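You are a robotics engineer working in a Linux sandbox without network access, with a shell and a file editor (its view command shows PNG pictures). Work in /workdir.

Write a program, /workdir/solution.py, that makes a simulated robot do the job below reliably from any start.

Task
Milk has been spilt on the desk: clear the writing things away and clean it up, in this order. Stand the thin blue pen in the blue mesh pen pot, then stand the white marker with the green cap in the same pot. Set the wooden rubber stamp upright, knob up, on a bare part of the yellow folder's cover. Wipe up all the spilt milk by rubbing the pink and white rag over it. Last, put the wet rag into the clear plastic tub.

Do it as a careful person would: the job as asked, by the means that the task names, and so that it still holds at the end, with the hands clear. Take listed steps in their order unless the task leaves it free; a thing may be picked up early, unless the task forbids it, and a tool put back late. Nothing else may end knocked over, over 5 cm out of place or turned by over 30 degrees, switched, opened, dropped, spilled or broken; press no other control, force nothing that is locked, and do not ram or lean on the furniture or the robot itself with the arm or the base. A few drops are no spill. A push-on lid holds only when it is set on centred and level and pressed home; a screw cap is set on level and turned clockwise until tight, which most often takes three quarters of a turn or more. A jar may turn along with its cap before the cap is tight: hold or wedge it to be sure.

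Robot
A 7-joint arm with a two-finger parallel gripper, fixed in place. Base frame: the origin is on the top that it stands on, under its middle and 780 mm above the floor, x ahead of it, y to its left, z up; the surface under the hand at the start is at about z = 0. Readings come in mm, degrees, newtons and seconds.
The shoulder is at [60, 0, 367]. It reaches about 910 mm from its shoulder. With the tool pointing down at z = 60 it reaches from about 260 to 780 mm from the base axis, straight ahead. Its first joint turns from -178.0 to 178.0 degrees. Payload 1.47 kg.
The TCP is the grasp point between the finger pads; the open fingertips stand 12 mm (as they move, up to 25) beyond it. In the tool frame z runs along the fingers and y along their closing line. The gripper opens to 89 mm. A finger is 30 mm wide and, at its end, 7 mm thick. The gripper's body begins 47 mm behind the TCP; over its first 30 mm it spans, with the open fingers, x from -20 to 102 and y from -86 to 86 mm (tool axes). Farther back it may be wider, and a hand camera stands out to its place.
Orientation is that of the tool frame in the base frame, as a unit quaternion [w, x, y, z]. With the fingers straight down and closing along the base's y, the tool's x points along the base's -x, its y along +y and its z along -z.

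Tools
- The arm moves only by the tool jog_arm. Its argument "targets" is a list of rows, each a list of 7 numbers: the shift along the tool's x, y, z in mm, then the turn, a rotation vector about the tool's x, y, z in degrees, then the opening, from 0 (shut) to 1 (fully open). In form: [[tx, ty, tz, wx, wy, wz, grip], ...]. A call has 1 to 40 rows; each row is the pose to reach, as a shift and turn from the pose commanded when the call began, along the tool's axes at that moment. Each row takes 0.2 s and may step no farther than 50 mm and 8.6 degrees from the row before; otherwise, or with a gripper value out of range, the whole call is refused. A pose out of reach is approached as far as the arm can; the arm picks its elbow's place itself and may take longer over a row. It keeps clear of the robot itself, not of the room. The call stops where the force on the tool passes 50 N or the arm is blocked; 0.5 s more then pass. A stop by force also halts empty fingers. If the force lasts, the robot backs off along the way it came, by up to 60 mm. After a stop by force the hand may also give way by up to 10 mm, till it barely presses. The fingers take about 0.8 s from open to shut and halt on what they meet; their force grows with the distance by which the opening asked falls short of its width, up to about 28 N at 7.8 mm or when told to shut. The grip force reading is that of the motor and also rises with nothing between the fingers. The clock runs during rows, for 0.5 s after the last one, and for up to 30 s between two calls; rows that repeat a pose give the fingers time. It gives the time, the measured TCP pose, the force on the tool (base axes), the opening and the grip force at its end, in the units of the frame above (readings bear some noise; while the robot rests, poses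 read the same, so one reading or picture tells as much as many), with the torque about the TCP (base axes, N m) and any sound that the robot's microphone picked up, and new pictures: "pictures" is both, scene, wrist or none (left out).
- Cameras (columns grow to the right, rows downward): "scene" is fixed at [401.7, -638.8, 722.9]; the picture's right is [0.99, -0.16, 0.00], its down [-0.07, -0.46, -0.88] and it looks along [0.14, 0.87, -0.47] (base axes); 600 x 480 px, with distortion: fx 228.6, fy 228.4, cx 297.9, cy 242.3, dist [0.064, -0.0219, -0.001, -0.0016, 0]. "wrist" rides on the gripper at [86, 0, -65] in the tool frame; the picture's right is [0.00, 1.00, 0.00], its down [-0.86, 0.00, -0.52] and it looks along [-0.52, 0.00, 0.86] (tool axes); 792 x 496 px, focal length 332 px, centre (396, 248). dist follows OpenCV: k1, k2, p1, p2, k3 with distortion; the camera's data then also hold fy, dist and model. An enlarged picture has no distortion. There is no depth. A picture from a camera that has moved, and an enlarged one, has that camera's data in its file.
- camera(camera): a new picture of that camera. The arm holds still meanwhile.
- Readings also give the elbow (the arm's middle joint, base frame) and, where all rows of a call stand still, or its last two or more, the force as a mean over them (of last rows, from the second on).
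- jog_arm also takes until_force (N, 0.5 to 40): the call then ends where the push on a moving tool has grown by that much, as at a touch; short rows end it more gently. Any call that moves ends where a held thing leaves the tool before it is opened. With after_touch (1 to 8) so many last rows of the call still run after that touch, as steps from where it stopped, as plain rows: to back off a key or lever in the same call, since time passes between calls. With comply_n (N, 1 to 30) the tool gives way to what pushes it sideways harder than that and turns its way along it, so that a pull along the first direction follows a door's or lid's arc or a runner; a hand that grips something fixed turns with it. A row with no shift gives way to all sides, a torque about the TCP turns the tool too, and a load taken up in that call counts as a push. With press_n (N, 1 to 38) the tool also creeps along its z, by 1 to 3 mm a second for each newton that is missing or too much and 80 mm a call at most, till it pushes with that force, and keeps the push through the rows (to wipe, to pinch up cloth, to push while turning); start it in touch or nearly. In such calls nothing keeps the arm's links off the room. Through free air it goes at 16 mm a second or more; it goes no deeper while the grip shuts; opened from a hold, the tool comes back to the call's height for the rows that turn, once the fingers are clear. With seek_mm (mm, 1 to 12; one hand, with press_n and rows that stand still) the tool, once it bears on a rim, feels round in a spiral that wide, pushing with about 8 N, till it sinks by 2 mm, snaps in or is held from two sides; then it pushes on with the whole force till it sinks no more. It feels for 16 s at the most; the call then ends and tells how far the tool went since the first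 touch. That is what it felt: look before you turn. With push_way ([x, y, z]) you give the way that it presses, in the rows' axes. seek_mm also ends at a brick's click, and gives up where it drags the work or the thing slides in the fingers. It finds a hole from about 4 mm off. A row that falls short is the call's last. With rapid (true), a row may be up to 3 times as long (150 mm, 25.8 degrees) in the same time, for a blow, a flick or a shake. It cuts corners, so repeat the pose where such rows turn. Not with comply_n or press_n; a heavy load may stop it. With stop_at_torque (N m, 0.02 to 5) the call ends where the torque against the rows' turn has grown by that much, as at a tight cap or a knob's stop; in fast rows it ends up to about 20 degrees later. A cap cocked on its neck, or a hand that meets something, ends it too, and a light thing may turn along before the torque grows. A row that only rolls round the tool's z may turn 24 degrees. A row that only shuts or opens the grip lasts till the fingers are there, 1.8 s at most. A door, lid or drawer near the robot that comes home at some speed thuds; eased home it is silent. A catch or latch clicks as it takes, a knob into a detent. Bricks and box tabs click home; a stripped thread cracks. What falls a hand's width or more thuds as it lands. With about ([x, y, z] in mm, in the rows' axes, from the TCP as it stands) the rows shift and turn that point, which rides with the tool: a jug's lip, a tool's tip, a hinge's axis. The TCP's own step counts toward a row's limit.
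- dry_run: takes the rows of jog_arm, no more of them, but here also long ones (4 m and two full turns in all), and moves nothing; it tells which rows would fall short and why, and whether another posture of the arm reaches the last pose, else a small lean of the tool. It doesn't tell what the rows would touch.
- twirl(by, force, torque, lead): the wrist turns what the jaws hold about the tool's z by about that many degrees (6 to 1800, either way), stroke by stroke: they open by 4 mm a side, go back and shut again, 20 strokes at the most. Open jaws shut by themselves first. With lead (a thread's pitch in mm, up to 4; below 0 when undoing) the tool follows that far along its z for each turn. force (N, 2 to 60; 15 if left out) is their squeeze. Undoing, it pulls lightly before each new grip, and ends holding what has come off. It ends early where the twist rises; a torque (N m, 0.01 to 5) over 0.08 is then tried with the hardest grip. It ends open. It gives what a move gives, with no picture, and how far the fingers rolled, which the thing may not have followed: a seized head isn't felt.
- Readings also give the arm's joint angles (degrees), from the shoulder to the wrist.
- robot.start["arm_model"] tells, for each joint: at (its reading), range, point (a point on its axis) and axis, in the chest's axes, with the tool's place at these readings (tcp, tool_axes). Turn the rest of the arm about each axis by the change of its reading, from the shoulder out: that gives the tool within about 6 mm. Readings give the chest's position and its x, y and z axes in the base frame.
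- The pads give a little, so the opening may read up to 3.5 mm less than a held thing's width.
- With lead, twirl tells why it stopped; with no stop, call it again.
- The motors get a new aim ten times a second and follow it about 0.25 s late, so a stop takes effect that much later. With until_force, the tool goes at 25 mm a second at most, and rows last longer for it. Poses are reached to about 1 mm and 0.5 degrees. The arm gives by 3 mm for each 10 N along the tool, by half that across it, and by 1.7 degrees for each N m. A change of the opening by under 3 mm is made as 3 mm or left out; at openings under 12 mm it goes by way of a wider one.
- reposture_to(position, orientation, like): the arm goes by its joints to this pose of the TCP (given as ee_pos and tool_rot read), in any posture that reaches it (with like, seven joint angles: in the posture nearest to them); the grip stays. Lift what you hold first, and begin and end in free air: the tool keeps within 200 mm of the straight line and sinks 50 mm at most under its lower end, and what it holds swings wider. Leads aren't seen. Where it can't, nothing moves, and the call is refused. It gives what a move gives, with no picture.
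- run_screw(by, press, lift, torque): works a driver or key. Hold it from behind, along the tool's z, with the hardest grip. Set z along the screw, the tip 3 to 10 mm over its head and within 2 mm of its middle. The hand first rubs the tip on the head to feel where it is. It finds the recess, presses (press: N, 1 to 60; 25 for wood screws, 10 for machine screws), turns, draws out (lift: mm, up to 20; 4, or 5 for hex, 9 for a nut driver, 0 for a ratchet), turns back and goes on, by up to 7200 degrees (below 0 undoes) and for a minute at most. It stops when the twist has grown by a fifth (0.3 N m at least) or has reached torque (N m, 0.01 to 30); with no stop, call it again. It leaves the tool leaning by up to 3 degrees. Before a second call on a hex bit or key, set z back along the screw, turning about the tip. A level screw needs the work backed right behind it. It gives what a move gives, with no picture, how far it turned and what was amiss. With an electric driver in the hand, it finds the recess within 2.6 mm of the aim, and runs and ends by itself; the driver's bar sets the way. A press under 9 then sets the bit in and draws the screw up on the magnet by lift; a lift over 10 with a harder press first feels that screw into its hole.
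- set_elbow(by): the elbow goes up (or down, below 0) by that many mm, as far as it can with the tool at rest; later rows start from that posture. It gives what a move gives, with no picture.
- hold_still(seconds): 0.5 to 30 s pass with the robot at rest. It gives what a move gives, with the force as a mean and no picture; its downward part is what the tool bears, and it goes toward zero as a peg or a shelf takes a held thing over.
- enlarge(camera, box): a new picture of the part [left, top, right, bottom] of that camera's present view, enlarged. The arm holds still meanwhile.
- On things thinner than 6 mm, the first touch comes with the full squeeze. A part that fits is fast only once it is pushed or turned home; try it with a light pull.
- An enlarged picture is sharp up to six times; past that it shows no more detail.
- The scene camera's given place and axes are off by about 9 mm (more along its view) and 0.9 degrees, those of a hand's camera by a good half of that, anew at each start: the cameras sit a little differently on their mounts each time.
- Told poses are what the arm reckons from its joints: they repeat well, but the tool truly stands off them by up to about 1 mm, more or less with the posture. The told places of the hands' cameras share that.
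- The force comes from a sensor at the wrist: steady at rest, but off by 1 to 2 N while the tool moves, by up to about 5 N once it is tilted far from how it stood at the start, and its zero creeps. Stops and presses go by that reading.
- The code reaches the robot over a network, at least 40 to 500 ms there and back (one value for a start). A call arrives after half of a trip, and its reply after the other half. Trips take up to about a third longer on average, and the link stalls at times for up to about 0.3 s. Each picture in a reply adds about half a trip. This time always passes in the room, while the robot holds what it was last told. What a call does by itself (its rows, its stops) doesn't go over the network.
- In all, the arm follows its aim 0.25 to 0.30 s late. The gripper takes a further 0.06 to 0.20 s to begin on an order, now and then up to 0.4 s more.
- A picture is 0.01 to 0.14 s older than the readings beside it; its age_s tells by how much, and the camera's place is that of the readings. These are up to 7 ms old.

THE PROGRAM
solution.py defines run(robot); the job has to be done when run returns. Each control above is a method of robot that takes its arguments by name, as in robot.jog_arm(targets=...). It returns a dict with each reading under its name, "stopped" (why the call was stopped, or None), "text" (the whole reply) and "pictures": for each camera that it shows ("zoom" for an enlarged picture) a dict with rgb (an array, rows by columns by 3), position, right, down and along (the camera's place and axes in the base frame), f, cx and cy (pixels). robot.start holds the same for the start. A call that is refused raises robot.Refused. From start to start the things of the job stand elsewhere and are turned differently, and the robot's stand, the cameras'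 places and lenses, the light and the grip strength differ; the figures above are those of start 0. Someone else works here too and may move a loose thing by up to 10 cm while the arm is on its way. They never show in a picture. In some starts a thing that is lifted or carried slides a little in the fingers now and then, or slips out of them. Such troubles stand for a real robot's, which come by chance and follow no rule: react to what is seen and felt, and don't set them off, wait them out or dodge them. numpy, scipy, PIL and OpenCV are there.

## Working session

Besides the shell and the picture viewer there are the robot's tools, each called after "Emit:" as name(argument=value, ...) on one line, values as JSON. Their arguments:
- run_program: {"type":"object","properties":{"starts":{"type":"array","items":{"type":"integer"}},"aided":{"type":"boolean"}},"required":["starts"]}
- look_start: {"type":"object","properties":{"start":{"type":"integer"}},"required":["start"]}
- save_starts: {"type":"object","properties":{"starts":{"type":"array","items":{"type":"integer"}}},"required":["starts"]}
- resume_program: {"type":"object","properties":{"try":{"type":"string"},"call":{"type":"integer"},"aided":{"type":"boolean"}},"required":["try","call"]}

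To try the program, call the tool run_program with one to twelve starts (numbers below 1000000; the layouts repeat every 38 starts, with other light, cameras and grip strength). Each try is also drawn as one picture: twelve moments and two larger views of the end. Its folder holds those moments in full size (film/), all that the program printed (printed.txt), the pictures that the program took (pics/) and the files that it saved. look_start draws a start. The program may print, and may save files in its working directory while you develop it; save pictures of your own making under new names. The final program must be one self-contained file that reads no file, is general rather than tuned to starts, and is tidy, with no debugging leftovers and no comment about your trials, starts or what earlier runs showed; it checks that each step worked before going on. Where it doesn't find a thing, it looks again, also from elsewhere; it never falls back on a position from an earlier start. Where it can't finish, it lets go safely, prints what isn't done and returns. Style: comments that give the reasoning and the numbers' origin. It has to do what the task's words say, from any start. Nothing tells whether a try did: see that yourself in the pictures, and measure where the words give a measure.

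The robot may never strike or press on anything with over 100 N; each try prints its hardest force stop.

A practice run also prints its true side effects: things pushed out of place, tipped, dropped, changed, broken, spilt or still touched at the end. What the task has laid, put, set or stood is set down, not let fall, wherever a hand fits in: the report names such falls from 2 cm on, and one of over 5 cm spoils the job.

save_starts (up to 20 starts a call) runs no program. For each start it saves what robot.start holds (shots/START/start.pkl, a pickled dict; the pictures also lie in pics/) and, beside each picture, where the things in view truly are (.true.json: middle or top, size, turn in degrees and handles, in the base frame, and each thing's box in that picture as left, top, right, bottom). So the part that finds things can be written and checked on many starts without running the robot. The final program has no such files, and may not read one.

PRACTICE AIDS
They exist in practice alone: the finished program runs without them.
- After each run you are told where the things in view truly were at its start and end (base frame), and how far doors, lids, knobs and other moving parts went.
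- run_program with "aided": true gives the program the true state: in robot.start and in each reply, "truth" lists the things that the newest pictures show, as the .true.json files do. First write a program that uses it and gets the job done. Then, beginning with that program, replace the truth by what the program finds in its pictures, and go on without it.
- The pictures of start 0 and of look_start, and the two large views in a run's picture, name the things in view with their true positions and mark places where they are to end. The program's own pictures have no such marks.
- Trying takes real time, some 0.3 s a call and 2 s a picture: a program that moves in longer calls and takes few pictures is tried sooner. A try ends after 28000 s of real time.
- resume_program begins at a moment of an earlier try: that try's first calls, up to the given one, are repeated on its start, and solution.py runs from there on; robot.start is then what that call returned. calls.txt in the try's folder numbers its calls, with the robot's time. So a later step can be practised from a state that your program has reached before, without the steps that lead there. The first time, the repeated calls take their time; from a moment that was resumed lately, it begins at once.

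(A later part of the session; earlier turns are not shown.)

```bash
cd /workdir && md5sum solution.py bak/solution_v6.py && diff -r src bak/src13 | head -150; ls runs | tail -12
```

```text
ee5629dd1dde2609464ad0af7163e87d  solution.py
ee5629dd1dde2609464ad0af7163e87d  bak/solution_v6.py
diff -r src/p2_arm.py bak/src13/p2_arm.py
207,208c207,208
<     def carry(self, plan, rise, solids, routes):
<         """Takes the load to `rise` over a plan's pose; tells whether there was a way.
---
>     def carry(self, plan, rise, solids):
>         """Takes the load to `rise` over a plan's pose on straight lines, which stay over the desk.
210,212c210,211
<         It goes on straight lines by the first route that will do: up to its first corner, aslant
<         if there is room, and turning on the way to the second. It goes no higher than it must to
<         pass everything by 18 mm. Where the arm can't follow such lines, it goes by the joints.
---
>         It goes no higher than it must to pass everything by 18 mm. Where the arm can't follow
>         such lines and then come down, it goes by the joints. Tells whether there was a way.
216,219c215,216
<         heights = max(start.pos[2], goal.pos[2]) + np.arange(0, 160, 25)
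<         for (first, second), height, skip in itertools.product(routes, heights, (1, 0)):
<             corners = start, Pose(first, start.rot), Pose(second, goal.rot), goal
<             path = [Pose(at_height(pos, height), rot) for pos, rot in corners[skip:]] + [goal]
---
>         for height in max(start.pos[2], goal.pos[2]) + np.arange(0, 160, 25):
>             path = [Pose(at_height(end.pos, height), end.rot) for end in (start, goal)] + [goal]
diff -r src/p5_scene.py bak/src13/p5_scene.py
110,117d109
<     def routes(self, start, goal):
<         """Pairs of corners by which to carry a thing: well within the desk's edge, or straight."""
<         depth, routes = self.chart.depth(self.top), []
<         for margin in (150, 100):
<             spots = self.chart.points[depth > margin]
<             routes.append([spots[length(level(spots - end)).argmin()] for end in (start, goal)])
<         return routes + [(start, goal)]
< 
diff -r src/p8_job.py bak/src13/p8_job.py
209,210c209
<             routes = scene.routes(arm.pose.pos, plan.pose.pos)
<             if not arm.carry(plan, thing.rise, scene.solids(), routes):
---
>             if not arm.carry(plan, thing.rise, scene.solids()):
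048_start5058
048_start5059
048_start5060
048_start5061
049_start494
049_start495
049_start500
049_start501
049_start505
049_start510
049_start512
049_start518
```

```bash
cd /workdir && for d in runs/049_*; do echo == $d; cat $d/falls.txt | cut -c1-260; done 2>&1 | head -120
```

```text
== runs/049_start494
Trying again: STAGED
{'thing': 'pen', 'row': '0/25', 'at': [758.0, -134.0, 102.0], 'axis': [-0.93, -0.36, 0.0], 'v': [11.0, 105.0, 108.0], 'edge': 66, 'moved': [-6.0, -25.0], 'z': 5, 'up': np.float64(0.0)}
Trying again: STAGED
{'thing': 'pen', 'row': '20/24', 'at': [529.0, -126.0, 191.0], 'axis': [-0.07, -0.06, 1.0], 'v': [-15.0, -142.0, 0.0], 'edge': 51, 'moved': [-69.0, 46.0], 'z': 5, 'up': np.float64(0.0)}
Trying again: the pen can't be brought over its place
Trying again: STAGED
{'thing': 'pen', 'row': '0/22', 'at': [393.0, 35.0, 283.0], 'axis': [-0.68, 0.06, 0.73], 'v': [64.0, -27.0, 0.0], 'edge': 198, 'moved': [-98.0, -3.0], 'z': 5, 'up': np.float64(0.0)}
Trying again: STAGED
{'thing': 'marker', 'row': '4/39', 'at': [681.0, 3.0, 238.0], 'axis': [0.49, -0.87, -0.0], 'v': [0.0, 1.0, 146.0], 'edge': 195, 'moved': [-72.0, 68.0], 'z': 9, 'up': np.float64(0.0)}
Trying again: STAGED
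{'thing': 'marker', 'row': '14/26', 'at': [568.0, -15.0, 231.0], 'axis': [-0.07, 0.37, -0.92], 'v': [-27.0, -17.0, 0.0], 'edge': 166, 'moved': [-23.0, -72.0], 'z': 9, 'up': np.float64(0.0)}
== runs/049_start495
Trying again: STAGED
{'thing': 'pen', 'row': '3/26', 'at': [772.0, -87.0, 192.0], 'axis': [0.94, -0.34, 0.0], 'v': [9.0, 78.0, 132.0], 'edge': 125, 'moved': [-8.0, -8.0], 'z': 5, 'up': np.float64(0.0)}
Trying again: STAGED
{'thing': 'pen', 'row': '14/29', 'at': [595.0, -40.0, 194.0], 'axis': [0.68, 0.22, -0.7], 'v': [-74.0, 9.0, 0.0], 'edge': 153, 'moved': [-73.0, 3.0], 'z': 5, 'up': np.float64(0.0)}
Trying again: STAGED
{'thing': 'pen', 'row': '6/27', 'at': [507.0, -33.0, 201.0], 'axis': [0.85, 0.49, 0.2], 'v': [-28.0, -5.0, 0.0], 'edge': 148, 'moved': [43.0, 1.0], 'z': 5, 'up': np.float64(0.0)}
Trying again: STAGED
{'thing': 'pen', 'row': '13/21', 'at': [422.0, -13.0, 189.0], 'axis': [0.47, 0.16, -0.87], 'v': [-50.0, 6.0, 0.0], 'edge': 158, 'moved': [-26.0, 24.0], 'z': 5, 'up': np.float64(0.0)}
Trying again: the marker is no longer where it was
Trying again: STAGED
{'thing': 'marker', 'row': '4/21', 'at': [580.0, 13.0, 220.0], 'axis': [0.43, 0.9, 0.0], 'v': [8.0, 56.0, 130.0], 'edge': 202, 'moved': [-18.0, -34.0], 'z': 9, 'up': np.float64(0.0)}
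Trying again: the marker is no longer where it was
Trying again: STAGED
{'thing': 'marker', 'row': '14/20', 'at': [411.0, -25.0, 185.0], 'axis': [0.19, 0.24, -0.95], 'v': [-63.0, 7.0, 0.0], 'edge': 144, 'moved': [-5.0, 67.0], 'z': 20, 'up': np.float64(0.09)}
== runs/049_start500
Trying again: STAGED
{'thing': 'pen', 'row': '10/25', 'at': [529.0, -9.0, 200.0], 'axis': [0.64, 0.62, -0.45], 'v': [-34.0, 4.0, 0.0], 'edge': 174, 'moved': [12.0, -35.0], 'z': 5, 'up': np.float64(0.0)}
Trying again: STAGED
{'thing': 'pen', 'row': '9/28', 'at': [509.0, -37.0, 193.0], 'axis': [0.79, 0.5, 0.35], 'v': [-31.0, -1.0, 0.0], 'edge': 145, 'moved': [99.0, -41.0], 'z': 5, 'up': np.float64(0.0)}
Trying again: STAGED
{'thing': 'pen', 'row': '20/23', 'at': [425.0, -133.0, 191.0], 'axis': [0.01, 0.09, -1.0], 'v': [-18.0, -155.0, 0.0], 'edge': 41, 'moved': None, 'z': None, 'up': None}
Trying again: the pen is nowhere to be seen
Trying again: the pen is nowhere to be seen
Trying again: the pen is nowhere to be seen
Trying again: the pen is nowhere to be seen
Trying again: there is no way to the pen
== runs/049_start501
Trying again: STAGED
{'thing': 'pen', 'row': '9/30', 'at': [686.0, -35.0, 208.0], 'axis': [0.95, 0.06, -0.32], 'v': [-74.0, 7.0, 0.0], 'edge': 150, 'moved': [-47.0, -22.0], 'z': 5, 'up': np.float64(0.0)}
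Trying again: STAGED
{'thing': 'pen', 'row': '20/23', 'at': [414.0, -132.0, 191.0], 'axis': [0.09, -0.01, -1.0], 'v': [-13.0, -144.0, 0.0], 'edge': 29, 'moved': [17.0, 6.0], 'z': 67, 'up': np.float64(0.91)}
in the pot
Trying again: STAGED
{'thing': 'marker', 'row': '5/24', 'at': [667.0, 28.0, 238.0], 'axis': [-0.12, -0.99, -0.11], 'v': [-112.0, -36.0, 0.0], 'edge': 211, 'moved': [32.0, 48.0], 'z': 9, 'up': np.float64(0.0)}
== runs/049_start505
Trying again: the arm was stopped: stopped in row 4: the held thing left the tool; the commanded pose is now the measured one
Trying again: STAGED
{'thing': 'pen', 'row': '18/26', 'at': [522.0, -35.0, 189.0], 'axis': [0.26, 0.14, -0.95], 'v': [-33.0, 3.0, 0.0], 'edge': 144, 'moved': [-27.0, -43.0], 'z': 5, 'up': np.float64(0.0)}
Trying again: STAGED
{'thing': 'pen', 'row': '16/27', 'at': [523.0, -39.0, 188.0], 'axis': [0.43, -0.07, 0.9], 'v': [-4.0, 0.0, 0.0], 'edge': 140, 'moved': [66.0, -33.0], 'z': 5, 'up': np.float64(0.0)}
Trying again: STAGED
{'thing': 'marker', 'row': '5/24', 'at': [614.0, -10.0, 212.0], 'axis': [-0.71, 0.68, -0.18], 'v': [-52.0, 5.0, 0.0], 'edge': 179, 'moved': [24.0, -18.0], 'z': 9, 'up': np.float64(0.0)}
Trying again: STAGED
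{'thing': 'marker', 'row': '0/24', 'at': [641.0, -21.0, 126.0], 'axis': [-0.72, 0.69, 0.0], 'v': [7.0, 19.0, 156.0], 'edge': 171, 'moved': [-1.0, -12.0], 'z': 9, 'up': np.float64(0.0)}
Trying again: the arm was stopped: stopped in row 24: the held thing left the tool; the commanded pose is now the measured one
Trying again: the arm was stopped: stopped in row 4: the held thing left the tool; the commanded pose is now the measured one
== runs/049_start510
Trying again: STAGED
{'thing': 'pen', 'row': '3/24', 'at': [700.0, -55.0, 194.0], 'axis': [1.0, 0.07, -0.0], 'v': [8.0, 61.0, 135.0], 'edge': 149, 'moved': [-5.0, -5.0], 'z': 5, 'up': np.float64(0.0)}
Trying again: STAGED
{'thing': 'pen', 'row': '12/27', 'at': [597.0, -28.0, 197.0], 'axis': [0.64, 0.45, -0.63], 'v': [-42.0, 5.0, 0.0], 'edge': 165, 'moved': [-7.0, -32.0], 'z': 5, 'up': np.float64(0.0)}
Trying again: STAGED
{'thing': 'pen', 'row': '0/26', 'at': [590.0, -59.0, 120.0], 'axis': [0.68, 0.73, -0.01], 'v': [0.0, 1.0, 151.0], 'edge': 133, 'moved': [1.0, 4.0], 'z': 5, 'up': np.float64(0.0)}
Trying again: STAGED
{'thing': 'pen', 'row': '17/26', 'at': [496.0, -17.0, 188.0], 'axis': [-0.01, 0.27, 0.96], 'v': [-40.0, -0.0, 0.0], 'edge': 163, 'moved': [57.0, 61.0], 'z': 5, 'up': np.float64(0.0)}
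Trying again: STAGED
{'thing': 'marker', 'row': '19/24', 'at': [486.0, -64.0, 187.0], 'axis': [0.02, 0.21, -0.98], 'v': [-17.0, -150.0, 0.0], 'edge': 114, 'moved': [-9.0, 82.0], 'z': 15, 'up': np.float64(0.03)}
Trying again: STAGED
{'thing': 'marker', 'row': '22/29', 'at': [486.0, -24.0, 186.0], 'axis': [0.2, -0.09, 0.97], 'v': [2.0, -22.0, 0.0], 'edge': 154, 'moved': [-24.0, -11.0], 'z': 44, 'up': np.float64(0.53)}
Trying again: the marker doesn't touch down where it should
Trying again: the marker doesn't touch down where it should
Trying again: the marker has to be taken anew
== runs/049_start512
Trying again: STAGED
{'thing': 'pen', 'row': '25/31', 'at': [472.0, -62.0, 191.0], 'axis': [0.07, 0.06, -1.0], 'v': [-13.0, -136.0, 0.0], 'edge': 113, 'moved': [15.0, 13.0], 'z': 43, 'up': np.float64(0.52)}
Trying again: STAGED
{'thing': 'pen', 'row': '11/21', 'at': [478.0, -21.0, 190.0], 'axis': [0.29, 0.14, -0.95], 'v': [16.0, -2.0, 0.0], 'edge': 155, 'moved': [25.0, 22.0], 'z': 5, 'up': np.float64(0.0)}
Trying again: STAGED
{'thing': 'pen', 'row': '9/26', 'at': [494.0, -8.0, 189.0], 'axis': [0.85, 0.29, 0.44], 'v': [-13.0, -16.0, 0.0], 'edge': 170, 'moved': [18.0, 27.0], 'z': 5, 'up': np.float64(0.0)}
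Trying again: STAGED
{'thing': 'pen', 'row': '0/21', 'at': [512.0, 19.0, 118.0], 'axis': [0.66, 0.75, -0.0], 'v': [-0.0, -1.0, 144.0], 'edge': 197, 'moved': [-2.0, -2.0], 'z': 5, 'up': np.float64(0.0)}
Trying again: STAGED
{'thing': 'marker', 'row': '12/24', 'at': [545.0, -11.0, 186.0], 'axis': [-0.16, -0.56, 0.81], 'v': [-27.0, 0.0, 0.0], 'edge': 171, 'moved': [-32.0, -10.0], 'z': 48, 'up': np.float64(0.56)}
Trying again: STAGED
{'thing': 'marker', 'row': '3/21', 'at': [506.0, -20.0, 199.0], 'axis': [0.75, -0.1, 0.65], 'v': [-30.0, 0.0, 0.0], 'edge': 159, 'moved': [7.0, 5.0], 'z': 48, 'up': np.float64(0.55)}
== runs/049_start518
Trying again: STAGED
{'thing': 'pen', 'row': '14/28', 'at': [645.0, -49.0, 191.0], 'axis': [0.66, 0.01, -0.75], 'v': [-72.0, 7.0, 0.0], 'edge': 142, 'moved': [-59.0, -17.0], 'z': 5, 'up': np.float64(0.0)}
Trying again: the arm was stopped: stopped in row 4: the held thing left the tool; the commanded pose is now the measured one
Trying again: STAGED
{'thing': 'pen', 'row': '30/33', 'at': [504.0, -144.0, 189.0], 'axis': [-0.16, -0.13, 0.98], 'v': [-14.0, -133.0, 0.0], 'edge': 33, 'moved': [21.0, 13.0], 'z': 63, 'up': np.float64(0.84)}
in the pot
Trying again: STAGED
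{'thing': 'marker', 'row': '12/21', 'at': [523.0, -37.0, 239.0], 'axis': [0.21, -0.02, -0.98], 'v': [-1.0, 0.0, 0.0], 'edge': 142, 'moved': [36.0, -27.0], 'z': 9, 'up': np.float64(0.0)}
Trying again: STAGED
{'thing': 'marker', 'row': '15/23', 'at': [520.0, -35.0, 186.0], 'axis': [-0.22, 0.22, 0.95], 'v': [1.0, -3.0, 0.0], 'edge': 143, 'moved': None, 'z': None, 'up': None}
Trying again: the marker is nowhere to be seen
Trying again: the marker is nowhere to be seen
Trying again: the marker is nowhere to be seen
Trying again: the marker is nowhere to be seen
```

```bash
cd /workdir && wc -l src/* && cat src/p1* src/p2*
```

```text
   411 src/p1_geometry.py
   224 src/p2_arm.py
   260 src/p3_view.py
   317 src/p4_find.py
   321 src/p5_scene.py
   296 src/p6_plan.py
   219 src/p7_eyes.py
   361 src/p8_job.py
    67 src/p9_run.py
  2476 total
"""Clears the writing things off a desk, wipes up spilt milk and puts the rag away.

Everything is found with the wrist camera, which is first calibrated on the pattern
of the desk cloth. Each grip and each put-down is picked from many candidate poses by
reach and by clearance, and each step is checked by eye or by touch before the next.
Units: mm, degrees and newtons, in the robot's base frame; the desk top is z = 0.
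"""
import copy
import functools
import itertools
import math
from collections import namedtuple

import cv2
import numpy as np
from scipy import ndimage, optimize
from scipy.spatial.transform import Rotation


class Trouble(Exception):
    """An attempt went wrong in a way that a fresh look may mend."""


# ----------------------------------------------------------------------------------
# Vectors and solids. Functions take single values or arrays of them alike.
# ----------------------------------------------------------------------------------

UP = np.array([0.0, 0.0, 1.0])
Pose = namedtuple("Pose", "pos rot")


def length(v):
    return np.linalg.norm(v, axis=-1)


def unit(v):
    v = np.asarray(v, float)
    return v / np.maximum(length(v), 1e-9)[..., None]


def dot(a, b):
    return (a * b).sum(-1, keepdims=True)


def level(v):
    """The horizontal part of a vector."""
    return np.asarray(v, float) * [1, 1, 0]


def at_height(point, z):
    return np.array([point[0], point[1], z], float)


def heading(degrees):
    a = np.radians(degrees)
    return np.stack([np.cos(a), np.sin(a), np.zeros_like(a)], -1)


def bearing(v):
    return np.degrees(np.arctan2(v[..., 1], v[..., 0]))


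def turn(axis, degrees):
    """Matrices that turn about the axis by the angle."""
    vectors = unit(axis) * np.radians(degrees)[..., None]
    matrices = Rotation.from_rotvec(vectors.reshape(-1, 3)).as_matrix()
    return matrices.reshape(vectors.shape[:-1] + (3, 3))


def angle_about(a, b, axis):
    return np.degrees(np.arctan2(dot(np.cross(a, b), axis), dot(a, b)))[..., 0]


def angle_between(a, b):
    return np.degrees(np.arccos(np.clip(dot(unit(a), unit(b))[..., 0], -1, 1)))


def frame(z, y):
    """Axes (as columns) with this z and with y as near to the given one as can be."""
    z = unit(z)
    y = unit(y - dot(y, z) * z)
    return np.stack([np.cross(y, z), y, np.broadcast_to(z, y.shape)], -1)


def apply(rot, v):
    return np.einsum("...ij,...j->...i", rot, v)


def combinations(*choices):
    """One flat array for each list of choices, together running through all mixes."""
    return [g.ravel() for g in np.meshgrid(*map(np.atleast_1d, choices), indexing="ij")]


def pick(poses, index):
    return Pose(poses.pos[index], poses.rot[index])


def joined(arrays):
    return Pose(*map(np.concatenate, zip(*arrays)))


def shifted(pose, by):
    return Pose(pose.pos + by, pose.rot)


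def compose(a, b):
    return Pose(a.pos + apply(a.rot, b.pos), a.rot @ b.rot)


def invert(pose):
    back = np.swapaxes(pose.rot, -1, -2)
    return Pose(-apply(back, pose.pos), back)


def between(a, b, shares):
    """Poses on the straight way from a to b, turning about one axis."""
    spin = Rotation.from_matrix(a.rot.T @ b.rot).as_rotvec()
    return Pose(a.pos + np.outer(shares, b.pos - a.pos),
                a.rot @ Rotation.from_rotvec(np.outer(shares, spin)).as_matrix())


def outside(excess):
    """Signed distance to a solid, from the distances beyond its pairs of faces."""
    return length(np.maximum(excess, 0)) + np.minimum(excess.max(-1), 0)


def block(centre, axes, half):
    return lambda p: outside(np.abs((p - centre) @ axes) - half)


def drum(centre, radius, top):
    return lambda p: outside(np.stack([length(p[..., :2] - centre[:2]) - radius,
                                       p[..., 2] - top], -1))


def wall(outline, top):
    """A thin upright wall along the line where the function `outline` is zero."""
    return lambda p: outside(np.stack([np.abs(outline(p)) - 2, p[..., 2] - top], -1))


def rod(a, b, radius):
    def distance(p):
        share = np.clip(dot(p - a, b - a) / dot(b - a, b - a), 0, 1)
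        return length(p - a - share * (b - a)) - radius
    return distance


# ----------------------------------------------------------------------------------
# The arm. Lengths are those of robot.start["arm_model"] turned back to its rest posture.
# ----------------------------------------------------------------------------------

SHOULDER = np.array([60.0, 0.0, 367.0])
UPPER_ARM = np.array([52.5, 0.0, 293.0])     # shoulder to elbow
FOREARM = np.array([77.5, 0.0, -342.5])      # elbow to wrist
WRIST_ASIDE, WRIST_BACK = 76.0, 247.0        # the wrist, seen from the TCP
JOINT_LOW = np.array([-175, -116, -175, -3, -175, -95, -175.0])
JOINT_HIGH = np.array([175, 118, 175, 181, 175, 178, 175.0])
FULL_OPENING = 88.8


def forward(joints):
    """Tool poses and spheres round the arm's links, for rows of joint angles."""
    q = np.moveaxis(np.asarray(joints, float), -1, 0)
    sideways = np.array([0.0, 1.0, 0.0])
    upper = turn(UP, q[0]) @ turn(sideways, q[1]) @ turn(UP, q[2])
    fore = upper @ turn(sideways, q[3] - 180)
    hand = fore @ turn(-UP, q[4]) @ turn(sideways, q[5])
    elbow = SHOULDER + upper @ UPPER_ARM
    wrist = elbow + fore @ FOREARM
    tool = Pose(wrist + hand @ np.array([WRIST_ASIDE, 0, -WRIST_BACK]),
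                hand @ turn(-UP, q[6]) * [1, -1, -1])
    # The wrist's motor stands out along the sixth axis; both sides are kept clear.
    motor, back = 55 * hand[..., 1], fore[..., 2]
    links = [wrist + motor, wrist - motor, wrist + 80 * back + motor, wrist + 80 * back - motor,
             wrist + 170 * back, wrist + 260 * back, elbow]
    return tool, np.stack(links, -2)


LINK_RADII = np.array([48, 48, 48, 48, 55, 65, 90.0])


def inverse(poses, side, swivel):
    """Joint angles for tool poses, with a flag for those that are truly reached.

    side is the sign of the sixth joint; swivel swings the elbow away from straight up.
    The wrist's place and the forearm's direction depend on each other, so both are iterated.
    """
    upper, fore = length(UPPER_ARM), length(FOREARM)
    upper_bend = math.atan2(UPPER_ARM[0], UPPER_ARM[2])
    fore_bend = math.atan2(FOREARM[0], -FOREARM[2])
    fingers = poses.rot[..., 2]
    behind = poses.pos - WRIST_BACK * fingers - SHOULDER
    swivel, side = np.radians(swivel)[..., None], np.asarray(side)[..., None]
    aside = side * unit(behind - dot(behind, fingers) * fingers)
    for _ in range(16):
        span = behind - WRIST_ASIDE * aside
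        reach = length(span)[..., None]
        out = span / reach
        up = unit(UP - out[..., 2:] * out)
        up = up * np.cos(swivel) + np.cross(out, up) * np.sin(swivel)
        at_wrist = fore_bend + np.arccos(np.clip(
            (fore ** 2 + reach ** 2 - upper ** 2) / (2 * fore * reach), -1, 1))
        fifth = np.cos(at_wrist) * out - np.sin(at_wrist) * up
        change = side * unit(fifth - dot(fifth, fingers) * fingers) - aside
        aside = unit(aside + 0.7 * change)
    at_shoulder = upper_bend + np.arccos(np.clip(
        (upper ** 2 + reach ** 2 - fore ** 2) / (2 * upper * reach), -1, 1))
    third = np.cos(at_shoulder) * out + np.sin(at_shoulder) * up
    fourth, sixth = np.cross(up, out), np.cross(aside, fingers)
    second = unit(np.cross(UP, third))
    second = second * np.sign(dot(second, fourth))
    joints = np.stack([bearing(second) - 90, angle_about(UP, third, second),
                       angle_about(second, fourth, third),
                       np.degrees(at_shoulder + at_wrist)[..., 0],
                       angle_about(fourth, sixth, fifth), angle_about(fifth, fingers, sixth),
                       angle_about(aside, poses.rot[..., 0], fingers)], -1)
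    joints[..., 0] = (joints[..., 0] + 180) % 360 - 180
    # The stretched arm spans 649 mm; 3 mm are kept so that the elbow never locks.
    reached = (length(change) < 0.02) & (reach[..., 0] < upper + fore - 3)
    reached &= ((joints > JOINT_LOW + 4) & (joints < JOINT_HIGH - 4)).all(-1)
    return joints, reached


def tracked(joints, poses):
    """The postures in which the robot goes on from these joint angles through the poses.

    It makes each step by turning its joints as little as it can. The poses' first axis
    counts the steps; along a second one lie several ways that are followed side by side.
    """
    nudges, postures = np.vstack([np.zeros(7), 0.01 * np.eye(7)]), []
    for pos, rot in zip(*poses):
        for _ in range(2):
            tools = forward(joints[..., None, :] + nudges)[0]
            turning = np.degrees(np.cross(tools.rot, rot[..., None, :, :], axis=-2).sum(-1) / 2)
            # A degree counts as 5 mm.
            miss = np.concatenate([pos[..., None, :] - tools.pos, 5 * turning], -1)
            slopes = (miss[..., :1, :] - miss[..., 1:, :]) / 0.01
            damped = slopes.mT @ slopes + 0.05 * np.eye(6)
            step = slopes @ np.linalg.solve(damped, miss[..., 0, :, None])
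            joints = joints + np.clip(step[..., 0], -15, 15)
        postures.append(joints)
    return np.array(postures)


def strain(joints):
    """How awkward a posture is: a joint near its end, a straight wrist or elbow, leaning back."""
    room = np.minimum(joints - JOINT_LOW, JOINT_HIGH - joints)
    return ((np.maximum(25 - room, 0) / 15) ** 2).sum(-1) \
        + (np.maximum(25 - np.abs(joints[..., 5]), 0) / 12) ** 2 \
        + (np.maximum(50 - joints[..., 3], 0) / 12) ** 2 \
        + (np.maximum(-40 - joints[..., 1], 0) / 10) ** 2 \
        + (joints[..., 4] / 130) ** 4 + (joints[..., 0] / 110) ** 4


# ----------------------------------------------------------------------------------
# The hand, in tool axes. The stated sizes are filled out from pictures of it.
# ----------------------------------------------------------------------------------

FINGER_WIDTH, FINGER_THICKNESS = 30.0, 7.0
CAMERA_PLACE = np.array([86.0, 0.0, -65.0])
# Things are looked at 8 degrees above the picture's middle, where no finger hides them.
CAMERA_AIM = unit([-math.sin(math.radians(23)), 0.0, math.cos(math.radians(23))])


def fingertip(opening):
    """How far the tips stand beyond the TCP: they ride on 55 mm links (12 open, 25 shut)."""
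    return math.sqrt(55 ** 2 - (opening / 2 - 9) ** 2) - 29.9


def tip_corners(opening):
    x, y = FINGER_WIDTH / 2, opening / 2 + FINGER_THICKNESS
    return np.stack(combinations([-x, x], [-y, y], fingertip(opening)), -1)


def tip_drop(rot, opening):
    """How far the lowest corner of a fingertip lies below the TCP."""
    return -(rot[..., 2, :] @ tip_corners(opening).T).min(-1)


def finger_spheres(opening):
    """Rows of x, y, z and radius that cover both fingers and their links."""
    y, z = opening / 2, fingertip(opening)
    link = math.asin((y - 9) / 55) + math.radians(21)
    one = [(x, y + 3.5, z - back, 4) for x in (-11, 0, 11) for back in (4, 13)]
    one += [(x, y + 8, z - back, 8) for x in (-8, 8) for back in (27, 37, 47)]
    one += [(0, y + 18, z - 50, 9), (0, y + 26, z - 61, 10),
            (0, 35 + 48 * math.sin(link), -91 + 48 * math.cos(link), 10)]
    one = np.array(one, float)
    return np.vstack([one, one * [1, -1, 1, 1]])


BODY_SPHERES = np.array(
    [(x, y, -56, 9) for x in (-11, 11) for y in (-40, -14, 14, 40)]
    + [(0, y, -80, 25) for y in (-26, 0, 26)] + [(0, y, -113, 37) for y in (-15, 15)]
    + [(-39, y, z, 14) for y in (-7, 7) for z in (-80, -102)]    # box on the back
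    + [(0, -45, -140, 11)]                                   # cable socket
    + [(0, 0, z, 46) for z in (-155, -195, -235, -265)]      # flange and last link
    + [(94, 0, -78, 23), (65, 0, -100, 10)], float)          # camera and its stalk


def finger_outlines(tool, opening):
    """For each finger, the corners of a hull round it, in the base frame."""
    y, z = opening / 2, fingertip(opening)
    corners = np.array([(x, y + out, z - back) for x in (-16.5, 16.5) for out, back in
                        ((-1.5, -1.5), (9, -1.5), (-1.5, 60), (19, 40))]
                       + [(0, y + 36, z - 60), (0, y - 5, z - 75)])
    return [tool.pos + corners * [1, side, 1] @ tool.rot.T for side in (1, -1)]


def carried(pose, spheres):
    """Spheres that are given in the axes of a pose, in the base frame."""
    return np.column_stack([pose.pos + spheres[:, :3] @ pose.rot.T, spheres[:, 3]])


def outline_round(spheres):
    """The corners of a hull round the spheres."""
    spheres, ways = np.array(spheres)[:, None], unit(np.stack(combinations(*[[-1, 0, 1]] * 3), -1))
    return (spheres[..., :3] + spheres[..., 3:] * ways).reshape(-1, 3)


def arm_outlines(tool, joints):
    """Hulls round the hand's body, its camera, and each link down to the stand."""
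    body = carried(tool, BODY_SPHERES)
    links = np.column_stack([forward([joints])[1][0], LINK_RADII])
    shoulder, foot = [*SHOULDER, 85], [*at_height(SHOULDER, 100), 64]
    return [outline_round(part) for part in (body[:-2], body[-2:], [body[-3], *links[:2]], links,
                                             [links[-1], shoulder], [shoulder, foot])]


def gap(solids, centres, radii):
    """The least distance from each set of spheres to the solids."""
    return np.min([(solid(centres) - radii).min(-1) for solid in solids], 0)


def gap_at(solids, poses, spheres):
    """The same for spheres that ride with each of the poses."""
    centres = poses.pos[..., None, :] + spheres[:, :3] @ np.swapaxes(poses.rot, -1, -2)
    return gap(solids, centres, spheres[:, 3])


def desk(p):
    return p[..., 2]


def hand_gap(solids, poses, opening):
    """Clearance of the hand; only the fingers may come down to the desk."""
    return np.minimum(gap_at(solids, poses, finger_spheres(opening)),
                      gap_at(solids + [desk], poses, BODY_SPHERES))


def link_gap(solids, postures, poses, elbow=27):
    """Clearance of the links in postures that are meant for the poses; -1 where they fall short.

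    The fourth joint has to read more than `elbow`; at 23 degrees the arm is fully stretched.
    """
    tools, links = forward(postures)
    reached = (length(tools.pos - poses.pos) < 2) & (postures[..., 3] > elbow) \
        & ((postures > JOINT_LOW) & (postures < JOINT_HIGH)).all(-1)
    return np.where(reached, gap(solids + [desk], links, LINK_RADII), -1)


def tightness(clearance, wanted=14.0, least=0.0):
    """The cost of a clearance: none from the wanted one on, endless below the least."""
    return np.where(clearance < least, np.inf,
                    8 * (np.maximum(wanted - clearance, 0) / wanted) ** 2)


def best_postures(stations, solids, near, swing, forfeit):
    """For each candidate, the easiest posture that passes through all its stations.

    stations is a list of pose arrays of one length. Returns the cost and the joint angles
    at the first station; a joint that must turn by `swing` from the angles `near` costs 1.
    A later station may be left out at the cost `forfeit`.
    """
    side, swivel = (c[:, None] for c in combinations([1, -1], [0.0, -25, 25, -50, 50]))
    cost, first = (swivel / 40) ** 2, None
    for poses in stations:
        joints, reached = inverse(poses, side, swivel)
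        links = forward(joints[reached])[1] if reached.any() else np.zeros((0, 7, 3))
        extra = np.full(reached.shape, np.inf)
        extra[reached] = strain(joints[reached]) \
            + tightness(gap(solids + [desk], links, LINK_RADII), 30)
        if first is None:
            first = joints
        else:      # the wrist must not have to pass a joint's end between two stations
            extra[np.abs(joints - first)[..., 4:].max(-1) > 110] = np.inf
            extra = np.minimum(extra, forfeit)
        cost = cost + extra / len(stations)
    cost = cost + (np.abs(first - near).max(-1) / swing) ** 2
    best, each = cost.argmin(0), np.arange(cost.shape[1])
    return cost[best, each], first[best, each]


Option = namedtuple("Option", "cost index joints")


def rank(cost, stations, solids, near, swing=170, forfeit=np.inf, shortlist=250):
    """The candidates that the arm can do, cheapest first, taken in batches by their own cost."""
    order = np.argsort(cost, kind="stable")
    order = order[np.isfinite(cost[order])]
    options = []
    for begin in range(0, len(order), shortlist):
        batch = order[begin:begin + shortlist]
        if options and cost[batch[0]] > options[0].cost - 0.5:
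            break
        extras, postures = best_postures([pick(poses, batch) for poses in stations],
                                         solids, near, swing, forfeit)
        options += [Option(cost[index] + extra, index, joints)
                    for index, extra, joints in zip(batch, extras, postures) if extra < np.inf]
        options.sort(key=lambda option: option.cost)
    return options


# ----------------------------------------------------------------------------------
# Moving the arm
# ----------------------------------------------------------------------------------

# The robot's own stand, measured in wrist pictures: a raised plate on a round foot,
# the arm's column, and a pole behind it.
STAND = [block(np.array([0.0, 53.0, 82.0]), np.eye(3), np.array([135.0, 176.0, 16.0])),
         drum(np.zeros(3), 115, 70), drum(SHOULDER, 64, 112), drum(SHOULDER, 55, 300),
         drum(np.array([-104.0, 179.0]), 35, 1200)]
NO_LOAD = np.zeros((0, 4))
GIVE = 0.3      # mm for each newton, as stated for the arm


class Arm:
    """The robot's tools, spoken to in base-frame poses and in millimetres of opening."""

    def __init__(self, robot):
        self.robot = robot
        self.reply = robot.start
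        self.opening = FULL_OPENING      # as last asked
        self.load = NO_LOAD              # spheres round the held thing, in tool axes
        self.limp = False                # whether they hang straight down instead
        self.idle_force = 0.0            # what the sensor last read upward in free air

    @property
    def pose(self):
        w, x, y, z = self.reply["tool_rot"]
        return Pose(np.array(self.reply["ee_pos"], float),
                    Rotation.from_quat([x, y, z, w]).as_matrix())

    @property
    def joints(self):
        return np.array(self.reply["joint angles"], float)

    @property
    def width(self):
        return self.reply["gripper_width"]

    def waypoints(self, path, step, step_angle=7.0):
        """Poses along straight lines from here through the path, at most a step apart."""
        legs = []
        for a, b in zip([self.pose, *path], path):
            angle = math.degrees(Rotation.from_matrix(a.rot.T @ b.rot).magnitude())
            count = max(1, math.ceil(max(length(b.pos - a.pos) / step, angle / step_angle)))
            legs.append(between(a, b, np.arange(1, count + 1) / count))
        return joined(legs)

    def rows(self, origin, poses):
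        local = compose(invert(origin), poses)
        return np.column_stack([local.pos, Rotation.from_matrix(local.rot).as_rotvec(degrees=True),
                                np.full(len(local.pos), self.opening / FULL_OPENING)]).tolist()

    def follow(self, *path, speed=170, **options):
        """Moves through the poses; tells whether nothing stopped it. A row lasts 0.2 s."""
        origin, poses = self.pose, self.waypoints(path, 0.2 * speed)
        for begin in range(0, len(poses.pos), 40):
            part = pick(poses, slice(begin, begin + 40))
            self.reply = self.robot.jog_arm(targets=self.rows(origin, part), **options)
            if self.reply["stopped"]:
                return False
            origin = pick(part, -1)
        return True

    def go(self, *path, **options):
        """Like follow, where the last pose has to be reached."""
        if not self.follow(*path, **options):
            raise Trouble("the arm was stopped: " + self.reply["stopped"])
        if length(self.pose.pos - path[-1].pos) > 10:
            raise Trouble("the arm fell short of its aim")

    def allows(self, path):
        """Whether the robot itself finds nothing against going through the poses."""
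        rows = self.rows(self.pose, self.waypoints(path, 100, 30))
        return "would fall short" not in self.robot.dry_run(targets=rows)

    def way_up(self, rise):
        """Straight up; but beside its stand the robot rises only while it also moves outward."""
        ways = [[shifted(self.pose, aside + z * UP) for z in (min(rise, 50), rise)]
                for aside in np.outer([0, 15, 30], unit(level(self.pose.pos)))]
        return next(filter(self.allows, ways), ways[0])

    def can_follow(self, path, solids, room):
        """Whether the arm gets through the poses, keeping its links so far from everything."""
        poses = self.waypoints(path, 25)
        clearance = link_gap(solids, tracked(self.joints, poses), poses)
        return clearance.min() >= room and self.allows(path)

    def touch_down(self, pose, beyond):
        """Sinks to the pose, or a little beyond, until the fingers bear on something.

        The last millimetres go at 5 mm/s, since a stop takes effect 0.25 s late. Then the tool
        rises again by as much as it has been bent. Returns how far above the pose it ends.
        """
        self.idle_force = self.rest()[2]
        if self.follow(shifted(pose, 4 * UP), speed=25, until_force=5):
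            self.follow(shifted(pose, -beyond * UP), speed=5, until_force=3.5)
        push = self.rest()[2] - self.idle_force
        if push > 2:
            self.follow(shifted(self.pose, GIVE * (push - 0.5) * UP))
        return self.pose.pos[2] - pose.pos[2]

    def set_down(self, pose):
        """Lowers the load until it is borne; tells whether that is within 12 mm of the pose.

        The folders rest on a keyboard, whose keys begin to give at under 1 N. So little shows
        only at rest, where readings scatter by 0.12 N; the last stretch is therefore made in
        half millimetres, each ending in rows that stand still.
        """
        if not self.follow(shifted(pose, 12 * UP), speed=25, until_force=5):
            return False
        free = [self.rest(1.0)[2]]
        while self.pose.pos[2] > pose.pos[2] - 12 and len(free) < 60:
            step = self.rows(self.pose, pick(shifted(self.pose, -0.5 * UP), None))
            self.reply = self.robot.jog_arm(targets=4 * step)
            force, limit = self.reply["ft_force"][2], np.median(free) + 0.35
            if self.reply["stopped"] or (force > limit and self.rest(1.0)[2] > limit):
                return True
            free.append(force)
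        return False

    def wipe(self, poses, solids):
        """Slides the tips through the poses at their present height, pressing down with 6 N."""
        for begin in range(0, len(poses.pos), 18):
            part, here = pick(poses, slice(begin, begin + 18)), self.pose
            heights = here.pos[2] - tip_drop(here.rot, 0.0) + tip_drop(part.rot, 0.0)
            path = [Pose(at_height(pos, z), rot) for pos, rot, z in zip(*part, heights)]
            if not self.can_follow(path, solids, 3):
                raise Trouble("the arm would come too near to something while wiping")
            if not self.follow(*path, speed=125, press_n=max(6 + self.idle_force, 1.0),
                               push_way=(-UP @ here.rot).tolist()):
                raise Trouble("the arm was stopped: " + self.reply["stopped"])

    def set_jaws(self, opening):
        self.opening = min(opening, FULL_OPENING)
        self.reply = self.robot.jog_arm(targets=[[0] * 6 + [self.opening / FULL_OPENING]])

    def rest(self, seconds=0.5):
        """Waits, and gives the mean force on the tool."""
        self.reply = self.robot.hold_still(seconds=seconds)
        return np.array(self.reply["ft_force"], float)

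    def clearance(self, poses, solids):
        """For each pose, the least distance of the hand and its load from solids and desk."""
        solids = solids + [desk]
        clearance = gap_at(solids, poses, np.vstack([finger_spheres(self.width), BODY_SPHERES]))
        if len(self.load):
            riding = Pose(poses.pos, np.eye(3)) if self.limp else poses
            clearance = np.minimum(clearance, gap_at(solids, riding, self.load))
        return clearance

    def way_gap(self, postures, solids):
        """The least clearance of arm, hand and load as the joints go through the postures."""
        poses, links = forward(np.vstack([np.linspace(a, b, 16)
                                          for a, b in zip(postures, postures[1:])]))
        return min(*self.clearance(poses, solids), *gap(solids + [desk], links, LINK_RADII))

    def travel(self, goal, solids):
        """Goes to a posture by the joints; tells whether there was a way.

        Where need be, the shoulder lifts the hand over things, or the upper arm leans forward,
        away from the pole, while the elbow lifts the hand.
        """
        start, ways = self.joints, [[self.joints, goal]]
        for size, (shoulder, elbow) in itertools.product((8, 16, 26, 38), ((-1, 0), (1, -1.3))):
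            detour = size * np.array([0, shoulder, 0, elbow, 0, 0, 0])
            ways += [[start, start + share * (goal - start) + detour, goal]
                     for share in (0.5, 0.25, 0.75)]
            ways += [[start, start + detour, goal + detour, goal]]
        enough = min(30, self.way_gap([start, start], solids), self.way_gap([goal, goal], solids))
        best, best_gap = None, min(enough, 4) - 2
        for way in ways:
            clearance = self.way_gap(way, solids)
            if clearance > best_gap + (0 if best is None else 4):
                best, best_gap = way, clearance
            if best_gap > enough - 4:
                break
        return best is not None and all(self.take_posture(joints, solids) for joints in best[1:])

    def take_posture(self, joints, solids):
        """Turns all joints evenly. If the robot refuses, its tool is led along the same curve."""
        path = list(map(Pose, *forward(np.linspace(self.joints, joints, 13)[1:])[0]))
        x, y, z, w = Rotation.from_matrix(path[-1].rot).as_quat().tolist()
        try:
            self.reply = self.robot.reposture_to(position=path[-1].pos.tolist(),
                                                 orientation=[w, x, y, z], like=joints.tolist())
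        except self.robot.Refused:
            if not self.can_follow(path, solids, 10):
                return False
            self.follow(*path)
        if self.reply["stopped"]:
            raise Trouble("the arm was stopped: " + self.reply["stopped"])
        return True

    def come_over(self, plan, rise, height, solids):
        """Goes straight over a plan's pose: up at `height` if it can, else at least by `rise`."""
        above = between(shifted(plan.pose, rise * UP),
                        Pose(at_height(plan.pose.pos, height), plan.pose.rot), np.linspace(0, 1, 6))
        postures = tracked(plan.joints, above)
        room = np.minimum(link_gap(solids, postures, above), self.clearance(above, solids))
        free = postures[np.minimum.accumulate(room) > 0]
        if len(free) and self.travel(free[-1], solids) and self.can_follow([plan.pose], solids, 0):
            return True
        return self.travel(plan.joints, solids)

    def carry(self, plan, rise, solids, routes):
        """Takes the load to `rise` over a plan's pose; tells whether there was a way.

        It goes on straight lines by the first route that will do: up to its first corner, aslant
        if there is room, and turning on the way to the second. It goes no higher than it must to
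        pass everything by 18 mm. Where the arm can't follow such lines, it goes by the joints.
        """
        start, goal = self.pose, shifted(plan.pose, rise * UP)
        enough = min(18, self.clearance(start, solids), self.clearance(goal, solids)) - 2
        heights = max(start.pos[2], goal.pos[2]) + np.arange(0, 160, 25)
        for (first, second), height, skip in itertools.product(routes, heights, (1, 0)):
            corners = start, Pose(first, start.rot), Pose(second, goal.rot), goal
            path = [Pose(at_height(pos, height), rot) for pos, rot in corners[skip:]] + [goal]
            if self.clearance(self.waypoints(path, 12), solids).min() >= enough \
                    and self.can_follow(path + [plan.pose], solids, 15):
                self.go(*path)
                return True
        return self.travel(plan.joints, solids) and self.can_follow([plan.pose], solids, 0)
```

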